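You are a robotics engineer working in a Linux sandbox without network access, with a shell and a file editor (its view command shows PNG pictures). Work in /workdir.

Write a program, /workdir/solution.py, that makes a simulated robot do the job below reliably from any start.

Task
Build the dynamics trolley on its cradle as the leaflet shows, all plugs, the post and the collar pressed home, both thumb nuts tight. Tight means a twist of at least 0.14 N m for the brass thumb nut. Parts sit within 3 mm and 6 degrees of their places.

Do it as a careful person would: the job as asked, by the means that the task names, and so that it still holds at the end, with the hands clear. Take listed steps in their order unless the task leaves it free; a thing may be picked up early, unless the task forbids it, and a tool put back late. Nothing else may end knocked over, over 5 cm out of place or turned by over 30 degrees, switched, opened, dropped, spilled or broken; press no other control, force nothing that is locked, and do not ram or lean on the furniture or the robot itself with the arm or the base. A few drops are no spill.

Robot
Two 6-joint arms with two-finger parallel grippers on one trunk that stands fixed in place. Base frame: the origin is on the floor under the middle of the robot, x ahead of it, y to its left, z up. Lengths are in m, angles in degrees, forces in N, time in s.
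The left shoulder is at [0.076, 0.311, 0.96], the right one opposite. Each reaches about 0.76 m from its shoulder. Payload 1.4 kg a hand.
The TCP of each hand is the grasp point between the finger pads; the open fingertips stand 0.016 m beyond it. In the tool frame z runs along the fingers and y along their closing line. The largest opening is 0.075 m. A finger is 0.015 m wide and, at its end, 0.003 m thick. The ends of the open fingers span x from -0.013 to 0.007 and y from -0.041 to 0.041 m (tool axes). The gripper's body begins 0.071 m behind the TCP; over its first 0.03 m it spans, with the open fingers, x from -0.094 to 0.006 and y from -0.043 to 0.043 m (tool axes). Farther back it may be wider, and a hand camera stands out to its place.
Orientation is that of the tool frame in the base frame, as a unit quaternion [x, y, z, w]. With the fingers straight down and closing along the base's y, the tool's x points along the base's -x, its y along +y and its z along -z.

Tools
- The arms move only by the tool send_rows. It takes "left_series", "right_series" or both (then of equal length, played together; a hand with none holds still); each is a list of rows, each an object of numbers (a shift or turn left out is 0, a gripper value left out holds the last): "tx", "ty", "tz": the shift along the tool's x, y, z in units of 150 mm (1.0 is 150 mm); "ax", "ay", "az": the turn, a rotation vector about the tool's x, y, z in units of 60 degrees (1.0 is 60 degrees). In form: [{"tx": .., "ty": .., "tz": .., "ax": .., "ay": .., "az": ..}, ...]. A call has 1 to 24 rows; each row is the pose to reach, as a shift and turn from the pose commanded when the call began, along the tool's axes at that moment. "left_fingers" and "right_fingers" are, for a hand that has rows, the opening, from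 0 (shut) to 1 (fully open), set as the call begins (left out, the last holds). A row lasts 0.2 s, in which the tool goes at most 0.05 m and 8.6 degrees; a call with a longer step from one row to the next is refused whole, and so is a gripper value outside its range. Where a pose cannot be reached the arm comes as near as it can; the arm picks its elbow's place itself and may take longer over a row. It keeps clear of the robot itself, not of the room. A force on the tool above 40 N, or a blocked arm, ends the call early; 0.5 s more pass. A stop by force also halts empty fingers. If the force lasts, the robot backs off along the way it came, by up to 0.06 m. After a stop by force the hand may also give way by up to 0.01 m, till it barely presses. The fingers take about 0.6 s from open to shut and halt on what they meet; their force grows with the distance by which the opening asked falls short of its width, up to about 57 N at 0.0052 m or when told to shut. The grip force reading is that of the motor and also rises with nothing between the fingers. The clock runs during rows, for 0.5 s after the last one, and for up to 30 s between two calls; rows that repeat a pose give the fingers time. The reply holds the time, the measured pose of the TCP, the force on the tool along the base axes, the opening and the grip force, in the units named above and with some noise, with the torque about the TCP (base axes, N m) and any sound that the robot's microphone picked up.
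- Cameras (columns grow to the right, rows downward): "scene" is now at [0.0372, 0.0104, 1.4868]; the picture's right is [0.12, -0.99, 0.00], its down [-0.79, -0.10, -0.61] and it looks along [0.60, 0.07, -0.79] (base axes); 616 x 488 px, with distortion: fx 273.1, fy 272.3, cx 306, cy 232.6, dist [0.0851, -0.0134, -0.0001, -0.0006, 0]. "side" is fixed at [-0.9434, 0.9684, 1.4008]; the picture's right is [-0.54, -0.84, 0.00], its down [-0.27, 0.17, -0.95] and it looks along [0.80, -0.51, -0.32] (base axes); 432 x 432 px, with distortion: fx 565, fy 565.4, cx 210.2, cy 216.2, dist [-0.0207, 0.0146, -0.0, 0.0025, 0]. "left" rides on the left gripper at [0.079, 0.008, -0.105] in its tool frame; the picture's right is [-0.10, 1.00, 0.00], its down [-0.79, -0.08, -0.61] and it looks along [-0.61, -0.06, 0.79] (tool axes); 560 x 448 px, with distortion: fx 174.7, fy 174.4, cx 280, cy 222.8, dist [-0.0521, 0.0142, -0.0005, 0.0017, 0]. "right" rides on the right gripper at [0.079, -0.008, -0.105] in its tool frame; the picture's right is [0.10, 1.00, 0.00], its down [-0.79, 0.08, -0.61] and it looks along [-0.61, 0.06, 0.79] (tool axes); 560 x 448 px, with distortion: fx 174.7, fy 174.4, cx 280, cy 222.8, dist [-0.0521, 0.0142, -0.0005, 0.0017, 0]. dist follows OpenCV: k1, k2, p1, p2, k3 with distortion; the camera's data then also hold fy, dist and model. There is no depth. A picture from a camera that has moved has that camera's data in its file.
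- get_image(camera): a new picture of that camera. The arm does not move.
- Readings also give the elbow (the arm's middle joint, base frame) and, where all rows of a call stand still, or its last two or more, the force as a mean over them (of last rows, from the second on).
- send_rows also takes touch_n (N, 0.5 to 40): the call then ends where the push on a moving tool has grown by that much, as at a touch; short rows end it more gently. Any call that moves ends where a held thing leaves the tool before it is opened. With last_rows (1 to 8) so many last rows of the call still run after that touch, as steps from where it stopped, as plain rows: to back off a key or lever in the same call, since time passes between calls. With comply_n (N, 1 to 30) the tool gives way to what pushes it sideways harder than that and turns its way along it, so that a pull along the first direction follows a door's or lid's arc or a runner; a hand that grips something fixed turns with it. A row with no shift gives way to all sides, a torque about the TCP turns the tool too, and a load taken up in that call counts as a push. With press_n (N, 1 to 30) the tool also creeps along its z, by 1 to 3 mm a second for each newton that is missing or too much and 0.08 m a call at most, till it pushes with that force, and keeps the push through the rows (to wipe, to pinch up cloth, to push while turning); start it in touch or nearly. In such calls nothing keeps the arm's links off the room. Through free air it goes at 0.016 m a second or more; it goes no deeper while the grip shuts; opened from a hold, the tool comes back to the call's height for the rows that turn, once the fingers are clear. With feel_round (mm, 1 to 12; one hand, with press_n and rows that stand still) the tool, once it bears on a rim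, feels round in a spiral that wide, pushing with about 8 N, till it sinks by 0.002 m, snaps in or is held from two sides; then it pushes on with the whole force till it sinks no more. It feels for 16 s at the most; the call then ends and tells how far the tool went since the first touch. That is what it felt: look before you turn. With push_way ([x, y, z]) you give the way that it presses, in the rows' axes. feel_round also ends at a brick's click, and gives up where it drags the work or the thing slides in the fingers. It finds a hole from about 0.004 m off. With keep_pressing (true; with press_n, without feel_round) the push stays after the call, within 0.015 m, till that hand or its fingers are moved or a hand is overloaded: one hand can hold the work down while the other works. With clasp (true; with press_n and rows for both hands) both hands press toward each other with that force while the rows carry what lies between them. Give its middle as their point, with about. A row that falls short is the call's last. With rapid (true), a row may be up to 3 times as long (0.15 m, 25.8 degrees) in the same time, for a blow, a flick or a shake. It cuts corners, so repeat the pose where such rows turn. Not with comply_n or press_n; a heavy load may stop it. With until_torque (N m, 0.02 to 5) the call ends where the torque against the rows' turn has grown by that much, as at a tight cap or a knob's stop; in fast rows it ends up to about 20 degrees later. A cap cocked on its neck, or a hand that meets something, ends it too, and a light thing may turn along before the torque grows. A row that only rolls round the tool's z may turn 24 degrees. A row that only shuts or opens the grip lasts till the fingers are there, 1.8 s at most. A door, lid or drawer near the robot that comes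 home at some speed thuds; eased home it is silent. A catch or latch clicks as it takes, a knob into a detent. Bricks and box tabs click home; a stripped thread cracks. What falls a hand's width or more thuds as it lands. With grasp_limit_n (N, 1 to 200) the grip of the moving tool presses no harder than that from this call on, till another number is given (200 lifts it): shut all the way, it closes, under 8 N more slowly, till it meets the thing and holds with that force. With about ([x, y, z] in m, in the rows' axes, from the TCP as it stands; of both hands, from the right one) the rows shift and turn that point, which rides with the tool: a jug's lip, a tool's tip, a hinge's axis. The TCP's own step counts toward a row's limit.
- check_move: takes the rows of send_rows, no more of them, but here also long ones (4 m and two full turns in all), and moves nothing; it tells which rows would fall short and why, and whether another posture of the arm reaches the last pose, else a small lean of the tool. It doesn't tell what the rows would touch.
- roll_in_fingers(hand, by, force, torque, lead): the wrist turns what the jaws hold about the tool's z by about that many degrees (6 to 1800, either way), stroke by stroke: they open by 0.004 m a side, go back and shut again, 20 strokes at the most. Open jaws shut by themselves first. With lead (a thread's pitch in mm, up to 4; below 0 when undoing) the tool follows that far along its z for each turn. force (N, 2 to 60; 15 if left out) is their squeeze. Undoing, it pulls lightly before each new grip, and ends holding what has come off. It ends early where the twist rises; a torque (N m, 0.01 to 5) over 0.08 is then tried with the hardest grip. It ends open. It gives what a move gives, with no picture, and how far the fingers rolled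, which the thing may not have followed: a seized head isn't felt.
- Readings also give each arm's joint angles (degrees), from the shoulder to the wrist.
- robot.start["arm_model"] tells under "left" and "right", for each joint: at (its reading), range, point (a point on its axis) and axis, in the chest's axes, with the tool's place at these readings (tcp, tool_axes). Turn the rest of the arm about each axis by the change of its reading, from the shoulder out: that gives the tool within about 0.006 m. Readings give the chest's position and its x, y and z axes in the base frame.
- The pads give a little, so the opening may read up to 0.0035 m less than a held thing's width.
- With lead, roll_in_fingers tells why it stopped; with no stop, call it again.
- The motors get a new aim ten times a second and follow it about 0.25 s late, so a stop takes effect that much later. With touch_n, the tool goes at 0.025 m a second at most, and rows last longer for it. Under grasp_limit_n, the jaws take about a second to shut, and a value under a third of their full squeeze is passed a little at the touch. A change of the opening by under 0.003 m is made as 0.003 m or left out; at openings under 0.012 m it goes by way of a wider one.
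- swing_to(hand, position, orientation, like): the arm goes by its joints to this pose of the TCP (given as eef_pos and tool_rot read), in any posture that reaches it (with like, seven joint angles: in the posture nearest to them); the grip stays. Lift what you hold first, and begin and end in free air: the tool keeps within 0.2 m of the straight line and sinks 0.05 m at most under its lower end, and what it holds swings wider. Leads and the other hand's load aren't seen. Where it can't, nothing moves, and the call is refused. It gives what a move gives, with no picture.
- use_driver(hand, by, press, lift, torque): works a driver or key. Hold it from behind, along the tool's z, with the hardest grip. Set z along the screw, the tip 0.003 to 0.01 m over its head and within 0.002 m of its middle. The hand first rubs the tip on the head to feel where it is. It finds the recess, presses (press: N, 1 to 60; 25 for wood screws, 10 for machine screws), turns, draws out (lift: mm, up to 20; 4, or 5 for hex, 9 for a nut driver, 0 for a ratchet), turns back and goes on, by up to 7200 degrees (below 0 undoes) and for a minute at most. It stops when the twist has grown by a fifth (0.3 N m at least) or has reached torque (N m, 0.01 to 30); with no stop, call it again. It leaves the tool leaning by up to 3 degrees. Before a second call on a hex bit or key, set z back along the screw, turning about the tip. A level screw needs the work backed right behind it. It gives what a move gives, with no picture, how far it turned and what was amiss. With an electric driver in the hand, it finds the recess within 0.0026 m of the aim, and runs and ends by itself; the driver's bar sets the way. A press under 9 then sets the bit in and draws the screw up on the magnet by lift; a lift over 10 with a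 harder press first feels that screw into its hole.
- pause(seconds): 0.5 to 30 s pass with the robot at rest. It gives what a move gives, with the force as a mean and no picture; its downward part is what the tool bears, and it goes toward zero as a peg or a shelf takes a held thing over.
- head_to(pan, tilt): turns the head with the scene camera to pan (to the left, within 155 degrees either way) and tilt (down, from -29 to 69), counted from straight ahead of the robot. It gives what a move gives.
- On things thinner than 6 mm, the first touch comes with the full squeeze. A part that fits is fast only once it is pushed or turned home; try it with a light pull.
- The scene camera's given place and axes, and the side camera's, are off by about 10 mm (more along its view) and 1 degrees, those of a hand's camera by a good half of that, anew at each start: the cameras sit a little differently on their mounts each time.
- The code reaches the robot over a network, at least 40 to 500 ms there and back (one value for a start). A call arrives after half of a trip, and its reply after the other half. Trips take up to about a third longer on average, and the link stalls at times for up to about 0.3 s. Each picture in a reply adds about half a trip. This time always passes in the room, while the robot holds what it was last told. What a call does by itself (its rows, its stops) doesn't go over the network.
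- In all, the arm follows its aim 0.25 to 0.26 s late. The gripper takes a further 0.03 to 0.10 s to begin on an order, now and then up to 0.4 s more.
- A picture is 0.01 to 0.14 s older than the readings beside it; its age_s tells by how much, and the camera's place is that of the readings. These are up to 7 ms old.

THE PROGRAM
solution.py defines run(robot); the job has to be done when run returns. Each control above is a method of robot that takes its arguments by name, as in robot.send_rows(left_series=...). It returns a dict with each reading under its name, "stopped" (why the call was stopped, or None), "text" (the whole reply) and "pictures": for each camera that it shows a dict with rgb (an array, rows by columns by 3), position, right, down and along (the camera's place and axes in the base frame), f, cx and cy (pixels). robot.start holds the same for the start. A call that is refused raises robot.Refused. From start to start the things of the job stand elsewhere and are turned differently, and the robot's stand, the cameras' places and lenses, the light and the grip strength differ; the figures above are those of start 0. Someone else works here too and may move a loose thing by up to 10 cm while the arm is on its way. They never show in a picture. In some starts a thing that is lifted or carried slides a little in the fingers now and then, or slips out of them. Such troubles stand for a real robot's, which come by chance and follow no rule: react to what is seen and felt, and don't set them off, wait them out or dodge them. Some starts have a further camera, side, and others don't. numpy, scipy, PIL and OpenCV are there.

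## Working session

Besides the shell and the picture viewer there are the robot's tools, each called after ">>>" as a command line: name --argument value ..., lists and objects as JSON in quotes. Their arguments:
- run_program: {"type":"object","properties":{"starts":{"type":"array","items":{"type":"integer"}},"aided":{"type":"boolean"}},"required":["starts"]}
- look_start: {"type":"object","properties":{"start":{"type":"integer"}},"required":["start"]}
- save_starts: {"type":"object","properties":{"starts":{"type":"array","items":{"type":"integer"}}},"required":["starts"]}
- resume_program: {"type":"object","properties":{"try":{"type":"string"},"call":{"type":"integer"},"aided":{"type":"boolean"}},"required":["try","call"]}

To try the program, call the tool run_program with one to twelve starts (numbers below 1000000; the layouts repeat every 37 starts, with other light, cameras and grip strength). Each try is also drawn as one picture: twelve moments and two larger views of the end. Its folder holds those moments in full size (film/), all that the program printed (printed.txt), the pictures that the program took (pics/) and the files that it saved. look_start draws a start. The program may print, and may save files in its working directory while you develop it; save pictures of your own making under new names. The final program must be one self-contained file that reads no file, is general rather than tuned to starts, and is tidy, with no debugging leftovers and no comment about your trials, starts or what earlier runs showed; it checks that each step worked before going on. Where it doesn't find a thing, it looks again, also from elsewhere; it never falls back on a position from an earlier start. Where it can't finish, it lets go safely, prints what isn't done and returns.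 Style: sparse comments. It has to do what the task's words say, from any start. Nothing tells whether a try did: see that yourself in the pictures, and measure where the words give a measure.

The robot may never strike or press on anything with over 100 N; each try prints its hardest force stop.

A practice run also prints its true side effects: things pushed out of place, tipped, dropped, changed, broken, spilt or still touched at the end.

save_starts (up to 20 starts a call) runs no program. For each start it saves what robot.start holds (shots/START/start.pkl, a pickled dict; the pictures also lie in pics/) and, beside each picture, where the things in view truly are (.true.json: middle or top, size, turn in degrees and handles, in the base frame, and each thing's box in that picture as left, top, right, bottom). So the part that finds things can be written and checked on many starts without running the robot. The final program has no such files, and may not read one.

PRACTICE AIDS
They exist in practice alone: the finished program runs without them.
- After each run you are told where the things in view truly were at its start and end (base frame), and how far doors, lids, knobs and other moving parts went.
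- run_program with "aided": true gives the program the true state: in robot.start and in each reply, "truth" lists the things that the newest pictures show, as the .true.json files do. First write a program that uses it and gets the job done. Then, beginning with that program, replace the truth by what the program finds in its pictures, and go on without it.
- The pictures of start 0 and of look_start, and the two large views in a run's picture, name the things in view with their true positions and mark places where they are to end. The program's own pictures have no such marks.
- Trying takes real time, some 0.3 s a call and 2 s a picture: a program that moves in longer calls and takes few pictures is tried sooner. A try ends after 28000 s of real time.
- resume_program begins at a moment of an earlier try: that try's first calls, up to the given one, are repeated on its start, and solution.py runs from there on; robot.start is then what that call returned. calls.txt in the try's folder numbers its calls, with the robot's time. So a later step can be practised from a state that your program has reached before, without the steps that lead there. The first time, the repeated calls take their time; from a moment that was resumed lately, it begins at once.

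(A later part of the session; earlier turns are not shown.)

```bash
cd /workdir && cat src/j_build.py
```

```text
class Handler(Planner):
    """Picks parts up, passes them on and lays them down."""

    def holder(self, part):
        return part.parent if part.parent in self.hands else None

    def grip_on(self, part):
        hand = part.parent
        return Grip(hand, inv(part.local), hand.width)

    def way_out(self, hand, tool, width):
        """An opening, and the direction in which the open fingers get clear most freely."""
        options, back = [], -tool[:3, 2]
        inward = unit((hand.chain.points[0] - tool[:3, 3]) * (1, 1, 0))
        for play, way in itertools.product((PLAY, PLAY + 4, PLAY + 10), unit(np.array([EZ, EZ + back, back, back + 0.6 * inward]))):
            opening = min(max(width + play, 13), 75)
            tools = np.array([at(*way * d) @ tool for d in range(0, 46, 5)])
            gaps = self.gaps(tools, hand_points(hand.name, opening), 7)
            options.append((gaps.min() + 0.5 * gaps.mean() + 0.3 * min(hand.room(tools).min(), 8), opening, way))
        return max(options, key=lambda option: option[0])[1:]

    def let_go(self, hand):
        hand.held = None
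        opening, way = self.way_out(hand, hand.pose, max(hand.width, hand.opening - PLAY))
        self.relax(hand, opening)
        self.slide(hand, at(*way * 40) @ hand.pose, 8)

    def back_off(self, hand, part):
        """Leaves a part to the other hand."""
        hand.held = None
        self.relax(hand, max(hand.width + PLAY, hand.opening, 13))
        self.slide(hand, hand.pose @ at(z=-35 - stand_off(part, Grip(hand, inv(part.pose) @ hand.pose, 0))), 8)

    def shut(self, hand, part, width, squeeze):
        self.relax(hand, 0, grasp_limit_n=squeeze)
        hand.width, hand.emptied = width, False
        for _ in range(3):
            if hand.opening > width + 1:
                self.relax(hand)
        if not self.grips_something(hand) or hand.opening > width + 2:
            raise Trouble(f'the {hand.name} fingers missed the {part.name}')

    @staticmethod
    def grips_something(hand):
        return hand.opening > hand.width - 4.5 and not (hand.emptied and hand.opening < 3)

    def advance(self, part, grip, way, distance):
        """Lines the open fingers up with a part, and goes along the way to that distance from the grip."""
        hand, tool, slack = grip.hand, part.pose @ grip.pose, 2.5 if distance else 1.2
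        near = at(*way * ((hand.pose - tool)[:3, 3] @ way)) @ tool
        self.settle(hand, near, apply(near, (0, 0, 12)), spread((slack, slack, 2 * slack), 1.25 * slack), 3)
        self.slide(hand, at(*way * distance) @ tool, 6, free=False)

    def close_on(self, part, grip, way):
        hand, tool = grip.hand, part.pose @ grip.pose
        self.advance(part, grip, way, 0)
        self.settle(hand, tool, apply(tool, (0, 0, 12)), spread((0.9, 0.9, 0.8), 1.5), 4)
        if np.abs((part.pose @ grip.pose - hand.pose) @ (0, 0, 12, 1)).max() > 3.4 or angle(tool, hand.pose) > 6:
            raise Trouble(f'the {hand.name} fingers do not get to the {part.name}')
        self.shut(hand, part, grip.width, 200)
        hand.held = part

    def approach(self, part, grip):
        """Brings the open fingers close to a part that stands still and makes sure that it is there; returns their way out."""
        hand, tool = grip.hand, part.pose @ grip.pose
        opening, way = self.way_out(hand, tool, grip.width)
        near = min(stand_off(part, grip, way @ tool[:3, :3]), 38)
        self.travel(hand, at(*way * (near + 25)) @ tool, opening)
        if self.look(hand, *self.surroundings(part), part).get(part, 0) < part.kind.shows:
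            raise Trouble(f'the {part.name} is not where it was')
        self.advance(part, grip, way, near)
        self.look(hand, *self.surroundings(part), part)
        return way

    def grasp(self, part, grip):
        self.close_on(part, grip, self.approach(part, grip))
        part.loosen(spread((0.4, 0.4, 0.1), (0.3, 0.3, 1)))
        self.look(grip.hand, *self.surroundings(part), part)
        part.attach(grip.hand)
        part.loosen(spread(0.25, 0.7))
        self.slide(grip.hand, at(z=32) @ grip.hand.pose, 6, free=False)
        part.loosen(spread((0.5, 0.1, 0.5), (0.3, 1.5, 0.3)), grip.hand.pose)

    def shift_board(self, way, whim):
        """Slides the emptied board over the table by the stand in its middle."""
        knob, board = self.knob, self.knob.parent
        hand, (poses, widths, costs, _) = self.nearest_hands(knob.middle)[0], knob.kind.grips
        stand = Stand(self, hand, knob, knob.pose, poses, widths, 24, 1)
        stand.costs[hand.room(at(*way) @ stand.tools) < 8] = np.inf
        chosen = stand.choice(costs + whim * self.belief.random.random(len(costs)), 1)
        if not chosen:
            raise Trouble('no hand can shift the board')
        grip = Grip(hand, inv(knob.pose) @ stand.best(chosen[0])[1], widths[chosen[0]])
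        self.close_on(knob, grip, self.approach(knob, grip))
        start, lead = hand.pose, 0
        try:
            for _ in range(4):
                self.slide(hand, at(*way + lead) @ start, 6, free=False)
                short = (way - (hand.pose - start)[:3, 3]) * (1, 1, 0)
                if norm(short) < 8:
                    break
                lead = np.clip(lead + short, -40, 40)
            self.relax(hand)
        finally:
            moved = (hand.pose - start)[:3, 3] * (1, 1, 0)
            board.put(self.table, at(*moved) @ board.local, spread((6, 6, 0.2), (0.05, 0.05, 5)))
        self.let_go(hand)
        self.look_over(hand, board)

    def draw_near(self, card, whim):
        """Draws the card's board closer if the arms are too short to take the card by its faces."""
        poses, widths, *_ = card.kind.grips
        inward = -card.parent.pose[:3, 1]

        def room(pull):
            stands = [Stand(self, hand, card, at(*pull * inward) @ card.pose, poses, widths, 32, 1) for hand in self.hands]
            return max(stand.room[stand.costs < np.inf].max(initial=0) for stand in stands)

        if room(0) < 16:
            self.shift_board(next((pull for pull in range(20, 135, 10) if room(pull - 8) > 21), 135) * inward, whim)

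    def put_back(self, attempt):
        """Returns the board to where it stood, if it has been drawn closer."""
        board = self.knob.parent

        def way():
            return (self.cradle.pose @ board.place - board.pose)[:3, 3] * (1, 1, 0)

        if norm(way()) > 15:
            self.shift_board(way(), 0.5 * attempt)
        if norm(way()) > 22:
            raise Trouble('the board is not back in its place')

    def study(self, eyes, part, *others, trust=1):
        """Looks at a held part and at other things, and follows the part if it has slid in the fingers."""
        hand = self.holder(part)
        if not self.grips_something(hand):
            raise Trouble(f'the {part.name} slipped out')
        for eye in eyes:
            self.look(eye, *(body for body in others if body is not eye))
        guesses = [(part.local, spread((shift, 0.1, shift), (0.2, swing, 0.2))) for shift, swing in ((0.15, 0.4), (2, 1.5), (5, 4))]
        guesses += [(at(z=10) @ turn(EY, a) @ at(z=-10) @ part.local, spread((4, 0.1, 4), (0.2, 10, 0.2))) for a in (-20, 20, -45, 45)]
        if self.locate(part, eyes, guesses, hand.pose, trust) < 0.15 and len(eyes) > 1 and hand.opening < 3:
            hand.emptied = True
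            raise Trouble(f'the {part.name} does not show in the fingers')

    def hand_over(self, part, grip):
        giver, taker = self.holder(part), grip.hand
        pose = self.meeting(part, self.grip_on(part), grip)
        if pose is None:
            raise Trouble(f'the hands cannot meet at the {part.name}')
        near, opening = stand_off(part, grip), max(grip.width + PLAY, 13)
        waiting = grip.pose @ at(z=-25 - near)
        self.travel(giver, pose @ inv(part.local))
        if self.route(taker, taker.joints(pose @ waiting)) is None:
            self.travel(taker, pose @ waiting, opening)
            self.travel(giver, pose @ inv(part.local), shoo=False)
        self.travel(taker, part.pose @ waiting, opening, shoo=False)
        self.study([giver, taker], part, *self.on_table(), *self.hands)
        if self.hands_gap(self.grip_on(part), grip) < 1:
            raise Trouble(f'the {part.name} has slid in the fingers')
        self.advance(part, grip, -taker.pose[:3, 2], near)
        self.study([giver, taker], part, *self.on_table(), *self.hands)
        self.close_on(part, grip, -taker.pose[:3, 2])
        part.loosen(spread(0.3, 1))
        self.look(giver, part)
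        self.look(taker, part)
        part.attach(taker)
        self.back_off(giver, part)
        part.loosen(spread(0.3, 1))
        self.study([taker, giver], part)

    def set_down(self, part):
        """Lays a held part on a free spot of the table."""
        hand, kind = self.holder(part), part.kind
        near = self.table.shape.low[0, 0] + 70
        spots = np.array([(near + x, y, TABLE) for x in range(0, 150, 20) for y in range(-240, 241, 30)], float)
        free = self.gaps(np.eye(4), spots[:, None] + 12 * EZ, 150, [self.table]) - kind.shape.radius
        spots = spots[np.argsort(-np.minimum(free, 40) - 0.03 * hand.side * spots[:, 1])[:8]]
        rests = [rest @ same for rest in resting_poses(kind) for same in kind.same]
        hanging = turn(EY, 180) @ part.local
        rests.append(at(*-apply(hanging, kind.shape.centre) * (1, 1, 0)) @ hanging)
        points, options = np.vstack([self.load_points(hand), hand_points(hand.name, hand.opening + PLAY)]), []
        for rest in rests:
            tool = rest @ inv(part.local)
            tool = at(z=0.5 - apply(tool, points)[:, 2].min()) @ tool
            drop = apply(tool @ part.local, kind.shape.corners)[:, 2].min()
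            tools = np.array([at(*spot) @ turn(EZ, yaw) @ tool for spot in spots for yaw in range(0, 360, 20)])
            room = np.minimum(hand.room(tools), hand.room(at(z=40) @ tools))
            rolls = kind.round and abs(rest[2, 2]) < 0.5
            costs = 0.3 * drop + tool[2, 2] + 3 * (rest is rests[-1]) + 2 * rolls - 0.03 * np.minimum(room, 25)
            options += [(cost, T) for cost, T in zip(costs[room > 6], tools[room > 6])]
        for _, tool in sorted(options, key=lambda option: option[0])[:300]:
            if self.gaps(tool, points, 12, [self.table]) >= 12:
                self.travel(hand, at(z=35) @ tool)
                self.slide(hand, tool, 5, free=False)
                part.attach(self.table)
                return self.let_go(hand)
        raise Trouble(f'there is no room to lay the {part.name} down')


class Fitter(Handler):
    """Sets held parts into their seats."""

    def watch(self, hand, part, tool, around):
        """Takes the free hand's camera to where it sees a part, held with that tool pose, from another side; returns that hand."""
        other, point = self.other(hand), apply(tool @ part.local, part.shape.centre)
        self.send(other, [other.aim], 13)
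        tools, sights, lengths = self.viewpoints(other, point, 130, 0.03)
        own = unit(point - (tool @ hand.mount)[:3, 3])
        merits = norm(np.cross(sights, own)) * norm(sights[:, :2]) ** 0.5 / lengths
        if part.kind.thin:
            merits *= (sights @ tool[:3, 1]) ** 2
        points = apply(tools, np.vstack([hand_points(other.name, other.opening, False), (-44, 0, -150), (-44, 0, -200)]))
        merits *= (other.side * (points[..., 1] - point[1])).min(1) > -45
        for q in (hand.q, hand.joints(tool)):
            merits *= hand.shape.distance(apply(inv(hand.pose_at(q)), points), 25).min(1) >= 25
            merits *= norm(points[:, :, None] - hand.spheres(q)[8:]).min((1, 2)) > 70
        bodies, found = self.bodies(), []
        wanted = [bodies.index(b) for b in around + [part]]
        for k in np.argsort(-merits)[:min(np.count_nonzero(merits), 300)]:
            q = other.joints(tools[k])
            if (all(norm(sights[k] - sights[j]) > 0.15 for _, j in found)
                    and all(self.arms_gap(other, q, p, 22) >= 22 for p in (hand.q, hand.joints(tool)))
                    and self.clearance(other, [q], 20)[0] >= 20):
                scene = [(b.shape, tools[k] if b is other else b.pose) for b in bodies]
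                outline = Outline(other.picture, tools[k] @ other.camera.local, scene, wanted)
                mine = outline.body == wanted[-1]
                near = ~mine & (norm(outline.points - point) < 60)
                found.append((merits[k] * np.sqrt(mine.sum() * near.sum()) * lengths[k] ** 0.5, k))
                if len(found) == 10:
                    break
        for _, k in sorted(found, reverse=True):
            path = self.route(other, other.joints(tools[k]), 0)
            if path:
                self.follow(other, path)
                return [other]
        return []

    def examine(self, card):
        """Shows the card's face to the other hand's camera, since it may have swung between the pads."""
        hand = self.holder(card)
        spot = at(max(self.cradle.pose[0, 3] - 150, 330), 40 * hand.side, 950)
        tools = np.array([spot @ turn(EY, 180 - pitch) for pitch in range(0, 61, 15)])
        tool = tools[hand.room(tools).argmax()]
        self.travel(hand, tool)
        eyes = [hand] + self.watch(hand, card, tool, [hand])
        for eye in eyes:
            self.look(eye, *self.on_table(), self.other(eye))
        before, fits = self.belief.save(), []
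        for swing in range(-75, 76, 15):
            self.belief.restore(before)
            guess = at(z=10) @ turn(EY, swing) @ at(z=-10) @ card.local, spread((3, 0.1, 3), (0.2, 7, 0.2))
            fits.append((self.locate(card, eyes, [guess], hand.pose) - 0.001 * abs(swing), self.belief.save()))
        self.belief.restore(max(fits, key=lambda fit: fit[0])[1])
        self.study(eyes, card)

    def offset(self, part):
        """The part's shift off its seat along the world's axes, and its angle to it."""
        seats = part.carrier.pose @ part.place @ part.kind.same
        seat = seats[np.argmax((seats[:, :3, :3] * part.pose[:3, :3]).sum((1, 2)))]
        turned = rotvec(seat[:3, :3].T @ part.pose[:3, :3])
        return part.pose[:3, 3] - seat[:3, 3], np.degrees(norm(turned[:2] if part.kind.round else turned))

    def height(self, part):
        return self.offset(part)[0][2]

    def lengthwise(self, part):
        return abs(self.offset(part)[0] @ part.carrier.pose[:3, 0])

    def is_started(self, part):
        shift, degrees = self.offset(part)
        return norm(shift[:2]) < 3 and degrees < 12 and shift[2] < part.travel - 2.3

    def is_home(self, part):
        shift, degrees = self.offset(part)
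        if part.kind.thin and self.lengthwise(part) > 2.3:
            return False
        return norm(shift[:2]) < 4 and degrees < 6 and shift[2] < (1.5 if part.kind.pressed else 3)

    def release(self, part):
        hand = self.holder(part)
        part.attach(part.carrier)
        self.let_go(hand)

    def insert(self, part):
        """Carries a held part to its seat and works it in; returns the hands that have it in view."""
        hand, grip = self.holder(part), self.grip_on(part)
        stand = Stand(self, hand, part, part.carrier.pose @ part.place, grip.pose[None], np.array([grip.width]), part.travel + 10, 1, True)
        cost, tool = stand.best(0)
        if cost == np.inf:
            raise Trouble(f'the {part.name} cannot be set in with this grip')
        part.place = inv(part.carrier.pose) @ tool @ part.local
        self.travel(hand, at(z=part.travel + 17) @ tool)
        eyes = [hand] + self.watch(hand, part, tool, self.family(part.carrier))
        self.study(eyes, part, *self.family(self.cradle))
        for _ in (self.tip_in if part.kind.corner.any() else self.peck)(part, eyes):
            if self.has_entered(part):
                if part.kind.pressed:
                    return self.press_home(part)
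                if self.lower_home(part):
                    if part.kind.thin:
                        self.centre(part, eyes)
                    return eyes
            self.lift_off(part)
        raise Trouble(f'the {part.name} does not go in')

    def feelers(self, part, way=(0, 0)):
        """Joint moves that take a held part 1 mm up, to the side and along, each of which can be made while it rests on something."""
        J, joints = self.holder(part).jacobian((part.carrier.pose @ part.place)[:3, 3]), np.eye(6)
        up = joints[1] / J[2, 1]
        options = [(joints[j] - up * J[2, j]) * sign for j in (2, 3) for sign in BOTH]
        along = max((move for move in options if J[:2] @ move @ way >= 0),
                    key=lambda move: norm(J[:2] @ move) / (abs(move[1]) * (1 if move[1] * up[1] < 0 else 4) + 0.1))
        moves = np.array([up, joints[0] / norm(J[:2, 0]), along / norm(J[:2] @ along)])
        return moves, moves[1:] @ J[:2].T

    def sink(self, part, height):
        """Brings a held part to a height with the shoulder alone, which does not go astray at a touch."""
        hand = self.holder(part)
        change = self.feelers(part)[0][0] * (height - self.height(part))
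        self.follow(hand, [hand.q + change / 2, hand.q + change], free=False)

    def lift_off(self, part):
        hand = self.holder(part)
        if self.height(part) < part.travel - 7:
            self.slide(hand, at(z=part.travel - self.height(part)) @ hand.pose, 4, free=False)
        self.sink(part, part.travel + 7 + 4 * part.kind.corner.any())
        part.loosen(spread((0.2, 0.05, 0.2), (0.1, 0.5, 0.1)), hand.pose)

    def hovering(self, part, askew):
        """The tool's pose from which the shoulder alone lowers a part to its seat, or askew to it."""
        hand, up = self.holder(part), self.feelers(part)[0][0]
        touching = at(z=part.travel) @ part.carrier.pose @ part.place @ askew @ inv(part.local)
        return hand.pose_at(hand.nearest(touching) + (6 + 2 * part.kind.corner.any()) * up)

    def line_up(self, part, eyes, trust, askew=np.eye(4)):
        self.slide(self.holder(part), self.hovering(part, askew), 5, free=False)
        self.study(eyes, part, *self.family(self.cradle), trust=trust)

    def lower(self, part, askew=np.eye(4)):
        hand, tool = self.holder(part), self.hovering(part, askew)
        if norm((tool - hand.pose)[:3, 3]) > 4:
            self.slide(hand, tool, 5, free=False)
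        self.settle(hand, tool, (tool @ part.local)[:3, 3], spread((0.55, 0.55, 1.8), 1.0), 6)
        self.sink(part, part.travel - 4.5)

    def peck(self, part, eyes):
        """Lowers a part at one place after another, the likeliest first, sweeps it sideways there and yields."""
        hand = self.holder(part)
        outward = unit((part.pose[:3, 3] - hand.chain.points[0]) * (1, 1, 0))
        axes = np.array([outward, np.cross(EZ, outward)])
        places = np.stack(np.mgrid[-9:9.1:0.25, -9:9.1:0.25], -1)
        # The part may have slid along the pads unseen.
        closing = axes @ unit(hand.pose[:3, 1] * (1, 1, 0))
        odds = fresh = bell(norm(places) / 1.5) + 0.06 * bell(places @ closing / 1.3) * bell(norm(places) / 4.5)

        def swept(place):
            radial, sideways = np.moveaxis(places - place, -1, 0)
            return 0.8 * bell(radial / part.kind.play) * bell((sideways / 3) ** 3)

        seen = part.local
        for k in range(12):
            if k % 4 == 0:
                self.line_up(part, eyes, k == 0)
                odds, seen = fresh if norm((part.local - seen)[:3, 3]) > 2 else odds, part.local
            best = places.reshape(-1, 2)[cv2.filter2D(odds, -1, swept(0), borderType=cv2.BORDER_CONSTANT).argmax()]
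            part.local = at(*-best @ axes @ hand.pose[:3, :3]) @ seen
            self.lower(part)
            odds = odds * (1 - swept(best + (outward @ self.offset(part)[0], 0)))
            self.sweep(part)
            yield
            part.local = seen

    def has_dropped(self, part):
        return self.height(part) < part.travel - (5 if part.kind.pressed else 3.5)

    def sweep(self, part, span=5.5):
        """Bears lightly on a part and draws it to both sides with the first joint alone, till it drops or is held."""
        hand, (moves, ways) = self.holder(part), self.feelers(part)
        bearing = self.push_aim(hand, -0.8 * EZ, part.pose[:3, 3])

        def draw_to(lead):
            aim = bearing + (lead - start) * moves[1]
            self.send(hand, [(hand.aim + aim) / 2, aim])
            return ways[0] @ self.offset(part)[0][:2]

        start = place = ways[0] @ self.offset(part)[0][:2]
        last = 0
        for way in BOTH:
            lead = place + 2.5 * way
            while span - way * place > 0.4 and abs(lead - place) < 14 and not self.has_dropped(part):
                lead += way * np.clip(span - way * place, 1.2, 2.5)
                place, last = draw_to(lead), way
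        if last:
            draw_to(place - 6 * last)

    def square_up(self, block):
        """Takes in that a block lies flat against the pads."""
        side = block.local[:3, np.abs(block.local[1, :3]).argmax()]
        tilt = np.cross(side * np.sign(side[1]), EY)
        A = twist_map(block.local) @ self.belief.between(block, block.parent)
        self.belief.learn(A[3::2], tilt[::2], np.radians([0.15, 0.15]))

    def tip_in(self, part, eyes):
        """Lowers a block with one corner low, draws it along till the walls stop that corner and yields, time after time."""
        seat, along = part.carrier.pose @ part.place, self.feelers(part)[1][1]
        ahead = np.copysign(1, along @ seat[:2, :2])
        for k, yaw in enumerate((0, 1.2, -1.2, 0, 2.4, -2.4, 3.6, -3.6)):
            askew = at(*-2.2 * ahead) @ turn(EZ, yaw) @ part.kind.rocked(*ahead)
            self.line_up(part, eyes, k < 2, askew)
            self.square_up(part)
            self.lower(part, askew)
            self.zigzag(part, along, 6.5 + k // 3)
            yield

    def zigzag(self, part, along, span, strokes=8):
        hand, (moves, ways) = self.holder(part), self.feelers(part, along)
        start, drag, lag = ways[1] @ self.offset(part)[0][:2], 3.0, 0.0
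        for k in range(1, strokes + 1):
            if self.height(part) < part.travel - 4.5:
                break
            way = (-1) ** k
            goal = np.array([2.8 * way, start + span * k / strokes])
            gap = goal - ways @ self.offset(part)[0][:2]
            change = np.array([-5, gap[0] + way * drag, max(gap[1] + lag, 0)]) @ moves
            self.send(hand, [hand.q + hand.bias + change + np.sign(change) * hand.friction(hand.q)] * 2)
            gap = goal - ways @ self.offset(part)[0][:2]
            drag, lag = np.clip(drag + 0.6 * way * gap[0], 0, 12), np.clip(lag + 0.6 * gap[1], -2, 8)

    def gauge(self, part):
        """The height of a held part over its seat, from a picture, since a load bends the arm beyond its readings.

        It is infinite if the part is beside the seat."""
        hand, saved = self.holder(part), self.belief.save()
        hand.loosen()
        self.look(hand, *self.family(self.cradle))
        shift = self.offset(part)[0]
        self.belief.restore(saved)
        aside = shift @ part.carrier.pose[:3, part.kind.thin:2]
        return shift[2] if norm(aside) < 4 + 2 * part.kind.corner.any() else np.inf

    def has_entered(self, part):
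        if part.kind.pressed or self.height(part) > part.travel - 4.5:
            self.push(self.holder(part), -(6 if part.kind.pressed else 2.5) * EZ, part.pose[:3, 3])
        return self.height(part) < part.travel - 2 and self.gauge(part) < part.travel - 2.3

    def slide_home(self, part):
        self.slide(self.holder(part), at(z=-1) @ part.carrier.pose @ part.place @ inv(part.local), 4, free=False)

    def lower_home(self, part):
        """Takes a loose part that has entered down to its seat; returns whether it got there."""
        hand = self.holder(part)
        for again in (False, True):
            self.slide_home(part)
            if again:
                self.sweep(part)
            self.push(hand, -3 * EZ, part.pose[:3, 3])
            if self.gauge(part) < part.kind.falls + 0.5:
                self.relax(hand)
                return True
        return False

    def centre(self, card, eyes):
        """Shifts the card along its slot till it stands in the middle."""
        hand = self.holder(card)
        for _ in range(5):
            self.study(eyes, card, *self.family(self.cradle))
            if self.lengthwise(card) < 1.2:
                break
            tool = at(z=3) @ card.carrier.pose @ card.place @ inv(card.local)
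            self.slide(hand, tool, 4, free=False)
            self.settle(hand, tool, (tool @ card.local)[:3, 3], spread((0.6, 0.6, 2), 2), 3)

    def press_home(self, part):
        hand = self.holder(part)
        other = self.other(hand)
        if self.height(part) > 7:
            self.slide_home(part)
        if np.abs(other.q - other.home).max() > 0.1:
            self.travel(other, other.home, shoo=False)
        self.press(hand, part, part.pose[:3, 3])
        if not part.snapped:
            part.loosen(spread((0.7, 0.2, 1.5), (0.3, 2, 0.3)), hand.pose)
            self.study([hand], part, *self.family(self.cradle))
            if not self.is_started(part):
                raise Trouble(f'the {part.name} has come out of its seat')
        return [hand]

    def press(self, hand, part, point):
        """Pushes down on a part, ever harder, till it snaps home."""
        outward = unit((point - hand.chain.points[0]) * (1, 1, 0))

        def is_borne(force):
            # The arm counts as blocked when its aim lies too deep; a push that leans outward needs less depth.
            aim = self.push_aim(hand, force, point)
            depth = unstep(inv(hand.chain.pose(hand.q)) @ hand.chain.pose(aim))
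            return norm(depth[:3]) < 215 and np.degrees(norm(depth[3:])) < 35 and hand.chain.room(aim, 19) > 1

        with contextlib.suppress(Trouble):
            for size in (11, 15, 19, 22, 25, 28):
                force = next(filter(is_borne, [size * (slant * outward - EZ) for slant in (0, 0.12, 0.25, -0.15)]), None)
                if force is None or part.snapped or norm(hand.force) > 33:
                    break
                self.push(hand, force, point)
        for size in (1.5, 0):
            self.push(hand, -size * EZ, point)

    def poke(self, part, choice):
        """Presses a part that stands in its seat home with the fingertips."""
        top = (part.carrier.pose @ part.place)[:3, 3] + part.kind.shape.high[:, 2].max() * EZ
        opening, options = part.kind.poke, []
        leans = np.array([turn(EZ, yaw) @ turn(EY, 180 - lean) for yaw in range(0, 360, 15) for lean in range(-60, 61, 10)])
        ends = apply(leans, TIPS)
        lowest = np.where(np.abs(ends[:, :1, 2] - ends[:, 1:, 2]) < 1, ends.mean(1), ends[np.arange(len(ends)), ends[..., 2].argmin(1)])
        leans[:, :3, 3] = top - lowest
        for hand in self.hands:
            room = np.minimum(hand.room(leans), hand.room(at(z=30) @ leans))
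            tools, room = leans[room > 0], room[room > 0]
            if len(tools):
                gaps = self.gaps(tools, hand_points(hand.name, opening), 5, [part])
                costs = 2 * tools[:, 2, 2] - 0.05 * np.minimum(room, 20) - 0.2 * gaps + 0.002 * norm(top - hand.chain.points[0])
                costs += 0.1 * np.abs(hand.joints(tools)[:, 5]) + 0.5 * choice * self.belief.random.random(len(costs))
                options += [(cost, hand, T) for cost, T in zip(costs[gaps > 1.5], tools[gaps > 1.5])]
        if not options:
            raise Trouble(f'no fingertip gets at the {part.name}')
        _, hand, tool = min(options, key=lambda option: option[0])
        self.travel(hand, at(z=self.height(part) + 30) @ tool, 25)
        self.look(hand, *self.family(self.cradle))
        top_now = apply(part.pose, part.kind.shape.high[:, 2].max() * EZ)
        tool, point = at(*top_now - top) @ tool, apply(inv(tool), top)
        up = np.eye(6)[1] / hand.jacobian(top_now)[2, 1]
        ready = hand.pose_at(hand.nearest(tool) + 6 * up)
        self.slide(hand, ready, 6, opening=opening)
        self.settle(hand, ready, apply(ready, point), spread((0.8, 0.8, 2), 2.5), 4)
        self.follow(hand, [hand.q - 5 * up, hand.q - 10 * up], free=False)
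        self.press(hand, part, apply(hand.pose, point))
        self.slide(hand, at(z=35) @ hand.pose, 8, free=False)
        self.relax(hand, 25)
        return hand

    def review(self, part, eyes):
        """Looks how a part has come to rest at its seat; returns how well it shows."""
        self.chassis.loosen(spread((0.3, 0.3, 0.05), (0.05, 0.05, 0.2)))
        for eye in eyes:
            self.look(eye, *self.surroundings(part))
        guesses = [(part.local, spread((0.7, 0.7, 1.5), 2)), (part.place, spread(0.5, 1)), (part.local, spread(4, 8))]
        return self.locate(part, eyes, guesses)

    def confirm(self, part, eyes, by_sight):
        """Sees that a part which has been let go is home, and presses it again if it has not snapped.

        With by_sight, a push fit counts as home without a snap if it looks so."""
        score = 1 if part.snapped else self.review(part, eyes)
        for choice in range(2):
            if part.kind.pressed and not part.snapped and self.is_started(part):
                hand = self.poke(part, choice)
                score = 1 if part.snapped else self.review(part, [hand])
        if part.kind.pressed:
            home = part.snapped or by_sight and self.is_home(part) and score > part.kind.shows
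        elif part.kind.thin:
            home = self.is_home(part) and score > 0.3
        else:
            home = self.is_home(part) or score < 0.3
        if not home:
            raise Trouble(f'the {part.name} is not home')
        part.put(part.carrier, part.place, spread(0.4, 0.5))
        part.seated = True
```

```bash
cd /workdir && cat src/k_turn.py src/l_run.py
```

```text
class Turner(Fitter):
    """Screws the thumb nuts down."""

    THREAD, FULL_TURN, NOTCH = 5.8, 2150, 15
    # The twist is taken well over the 0.14 N m that are asked, since the joints feel it only roughly.
    SQUEEZE, TIGHT = 42, 0.22

    def strokes(self, nut, seat):
        """A hand, and its grips in the seat's frame along the longest clockwise stroke that it can make."""
        poses, widths, costs, _ = nut.kind.grips
        chosen = np.flatnonzero((poses[:, 2, 2] < -0.3) & (costs < costs.min() + 1))
        best, count = (-np.inf, None, None), len(nut.kind.same)
        for hand in self.hands:
            stand = Stand(self, hand, nut, seat, poses[chosen], widths[chosen] + 4, 6, 1)
            for n, i in enumerate(chosen):
                ring = np.tile(stand.costs[n], 2)
                for first, length in itertools.product(range(count), range(4, 12)):
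                    merit = length - 1.5 * ring[first:first + length].max() - 2 * costs[i]
                    if merit > best[0]:
                        tools = stand.tools[n, (first + np.arange(length)[::-1]) % count]
                        gap = self.gaps(tools, hand_points(hand.name, widths[i] + PLAY + 4), 6.5, [nut]).min()
                        steady = np.abs(np.diff(hand.joints(tools), axis=0)).max() < 1
                        merit -= 0.7 * (6.5 - gap)
                        if steady and gap > 2.5 and merit > best[0]:
                            best = merit, hand, inv(seat) @ tools
        if best[1] is None:
            raise Trouble('no hand can turn the nut')
        return best[1:]

    def nut_place(self, nut, turned):
        return at(z=-self.THREAD * min(turned / self.FULL_TURN, 1)) @ nut.place

    def arc(self, hand, nut, grips, advance):
        """Joint angles along a stroke, which follows the thread and bears down a little."""
        places = [self.nut_place(nut, nut.turned + advance * k) for k in range(len(grips))]
        return [hand.nearest(T) for T in at(z=-0.5) @ nut.carrier.pose @ np.array(places) @ grips]

    def twists(self, hand, nut, path):
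        """Makes a stroke by half notches and yields the clockwise twist that the joints give at each."""
        for before, q in zip(path, path[1:]):
            for half in np.linspace(before, q, 5)[1:].reshape(2, 2, 6):
                self.follow(hand, list(half), free=False)
                yield (hand.torque + np.cross(hand.pose[:3, 3] - nut.pose[:3, 3], hand.force) / 1000)[2]

    def tighten(self, nut):
        hand, grips = self.strokes(nut, nut.carrier.pose @ self.nut_place(nut, np.inf))
        width, sweep = nut.kind.grips[1][0], self.NOTCH * (len(grips) - 1)
        self.approach(nut, Grip(hand, grips[0], width + 4))
        self.slide(hand, nut.pose @ grips[0], 7, opening=width + PLAY + 4)

        def rewind():
            self.relax(hand, width + PLAY + 4)
            self.follow(hand, self.arc(hand, nut, grips, 0)[-2::-1], free=False)

        def take_hold():
            nut.local = self.nut_place(nut, nut.turned)
            if nut.turned % 500 < sweep:
                self.look(hand, *self.surroundings(nut))
            tool = nut.pose @ grips[0]
            self.settle(hand, tool, apply(tool, (0, 0, 12)), spread(1.3, 2), 3)
            self.shut(hand, nut, width, self.SQUEEZE)

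        while nut.turned + sweep < self.FULL_TURN:
            take_hold()
            self.follow(hand, self.arc(hand, nut, grips, self.NOTCH)[1:], free=False)
            nut.turned += sweep
            rewind()
        # Strokes with open fingers tell how much of the twist is the joints' own friction.
        idle = []
        for _ in range(2):
            idle.append(list(self.twists(hand, nut, self.arc(hand, nut, grips, 0))))
            rewind()
        felt, limit, tight = [0], nut.turned + sweep + 450, False
        while nut.turned < limit and not tight:
            take_hold()
            for twist, friction in zip(self.twists(hand, nut, self.arc(hand, nut, grips, self.NOTCH)), np.mean(idle, 0)):
                nut.turned += self.NOTCH / 2
                felt.append(twist - friction)
                tight = np.mean(felt[-2:]) > self.TIGHT + 0.08 * (nut.turned < self.FULL_TURN + 20)
                if tight:
                    break
            else:
                rewind()
        self.let_go(hand)
        nut.put(nut.carrier, self.nut_place(nut, np.inf), spread((0.3, 0.3, 2.5), 0.5))
        self.look(hand, *self.family(self.cradle))
        left = self.height(nut) + self.THREAD
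        if not tight or left > 2.5:
            nut.turned = self.FULL_TURN * np.clip(1 - left / self.THREAD, 0, 0.9)
            raise Trouble('the nut is not tight')
        nut.put(nut.carrier, self.nut_place(nut, np.inf), spread(0.3, 0.5))
class Builder(Turner):
    """Works through the leaflet and deals with what goes wrong."""

    ATTEMPTS = 9

    def __init__(self, robot):
        super().__init__(robot)
        self.todo = list(STEPS)

    def pick_up(self, part, whim):
        """Takes a part in hand; returns the grips that bring it to its seat."""
        if part.kind.thin and part.parent is self.knob.parent:
            self.draw_near(part, whim)
        _, grips = self.plan(part, None, whim)
        if grips is None:
            raise Trouble(f'no grip brings the {part.name} to its place')
        self.grasp(part, grips[0])
        return grips

    def pass_card(self, card, whim):
        """Passes the card from hand to hand till it can be set in, with a good look before each step."""
        for _ in range(5):
            self.examine(card)
            _, grips = self.plan(card, self.grip_on(card), whim)
            if grips is None:
                break
            if len(grips) > 1:
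                self.hand_over(card, grips[1])
            if len(grips) < 3:
                return
        raise Trouble('no grip brings the card to its place')

    def bring(self, part, attempt):
        """Takes a part from wherever it is to its seat; returns the hands that have it in view."""
        whim, grips = 0.5 * min(attempt, 3), None
        if self.holder(part) and not part.kind.thin:
            if attempt % 3 != 2:
                _, grips = self.plan(part, self.grip_on(part), whim)
            if grips is None:
                self.set_down(part)
        if part.snapped:
            return []
        if not self.holder(part):
            if attempt or not part.found:
                eye = self.refind(part)
                if self.is_home(part) or part.kind.pressed and self.is_started(part):
                    return [eye]
            grips = self.pick_up(part, whim)
        if part.kind.thin and (grips is None or len(grips) > 1):
            self.pass_card(part, whim)
        else:
            for grip in grips[1:]:
                self.hand_over(part, grip)
        eyes = self.insert(part)
        self.release(part)
        return eyes

    def come_to_rest(self, hand):
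        part = hand.held
        if part and part.parent is not hand:
            hand.held = None
        elif part and not self.grips_something(hand):
            hand.held = None
            self.lose(part, hand.pose[:3, 3])
        self.relax(hand)
        if not hand.synced:
            self.swing(hand, hand.q + hand.bias)

    def get_clear(self, hand):
        other, part = self.other(hand), hand.held
        if not part and other.held and norm(hand.pose[:3, 3] - other.pose[:3, 3]) < 150:
            self.back_off(hand, other.held)
        elif part and (part.snapped or part.kind.pressed and self.is_started(part)):
            self.release(part)
        elif self.clearance(hand, [hand.q], 10)[0] < 10:
            if part:
                self.slide(hand, at(z=part.travel + 10) @ hand.pose, 6, free=False)
            else:
                self.let_go(hand)

    def withdraw(self):
        """Gets both hands into free air, whatever they were doing."""
        loaded_first = sorted(self.hands, key=lambda hand: -norm(hand.aim - hand.q))
        empty_first = sorted(self.hands, key=lambda hand: hand.held is not None)
        for action, hands in ((self.come_to_rest, loaded_first), (self.get_clear, empty_first)):
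            for hand in hands:
                with contextlib.suppress(Trouble):
                    action(hand)

    def persist(self, what, action):
        """Calls an action with the number of the attempt till it works."""
        for attempt in range(self.ATTEMPTS):
            try:
                if attempt:
                    self.withdraw()
                return action(attempt)
            except FAULTS as trouble:
                print(f'{what.capitalize()}, attempt {attempt + 1}: {trouble}.')
        raise Trouble(f'{what} failed')

    def lean(self, card):
        """Lets the card go in a little aslant, as its slot allows, if the arms are too short to hold it upright there."""
        poses, widths, costs, _ = card.kind.grips
        for degrees, hand in itertools.product((0, 1.5, -1.5, 3, -3, 4.5, -4.5), self.hands):
            stand = Stand(self, hand, card, card.carrier.pose @ card.place @ turn(EX, degrees), poses, widths, card.travel + 18, 1)
            stand.costs[stand.room < 4] = np.inf
            if len(stand.choice(costs, 6)) == 6:
                card.place = card.place @ turn(EX, degrees)
                return

    def mount(self, name, carrier, place, travel):
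        part = self.current = min((p for p in self.parts if p.name == name and not p.seated), key=lambda p: not p.found)
        part.carrier, part.place, part.travel = next(b for b in self.things if b.name == carrier), place, travel

        if part.kind.thin:
            self.lean(part)

        def fit(attempt):
            eyes = self.bring(part, attempt) if not part.seated else []
            if not part.seated:
                self.confirm(part, eyes, attempt > 2)
            for eye in eyes[1:]:
                self.travel(eye, eye.home)

        self.persist(f'fitting the {name}', fit)
        if name == 'nut':
            self.persist('tightening the nut', lambda attempt: self.tighten(part))

    def build(self):
        self.persist('looking round', lambda attempt: self.survey())
        while self.todo:
            self.mount(*self.todo[0])
            del self.todo[0]
        self.persist('putting the board back', self.put_back)
        self.persist('parking the hands', lambda attempt: self.park())

    def give_up(self):
        """Lays down what is held and takes the hands away, as far as that can be done."""
        def lay_down():
            for part in filter(self.holder, self.parts):
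                self.set_down(part)

        for action in (self.withdraw, lay_down, self.park):
            try:
                action()
            except FAULTS as trouble:
                print(f'While clearing away: {trouble}.')


def run(robot):
    builder = Builder(robot)
    try:
        builder.build()
    except Trouble as trouble:
        builder.give_up()
        print(f'Stopped: {trouble}. Not done:', ', '.join(name for name, *_ in builder.todo) or 'parking the hands')
    else:
        print('The trolley is built.')
```

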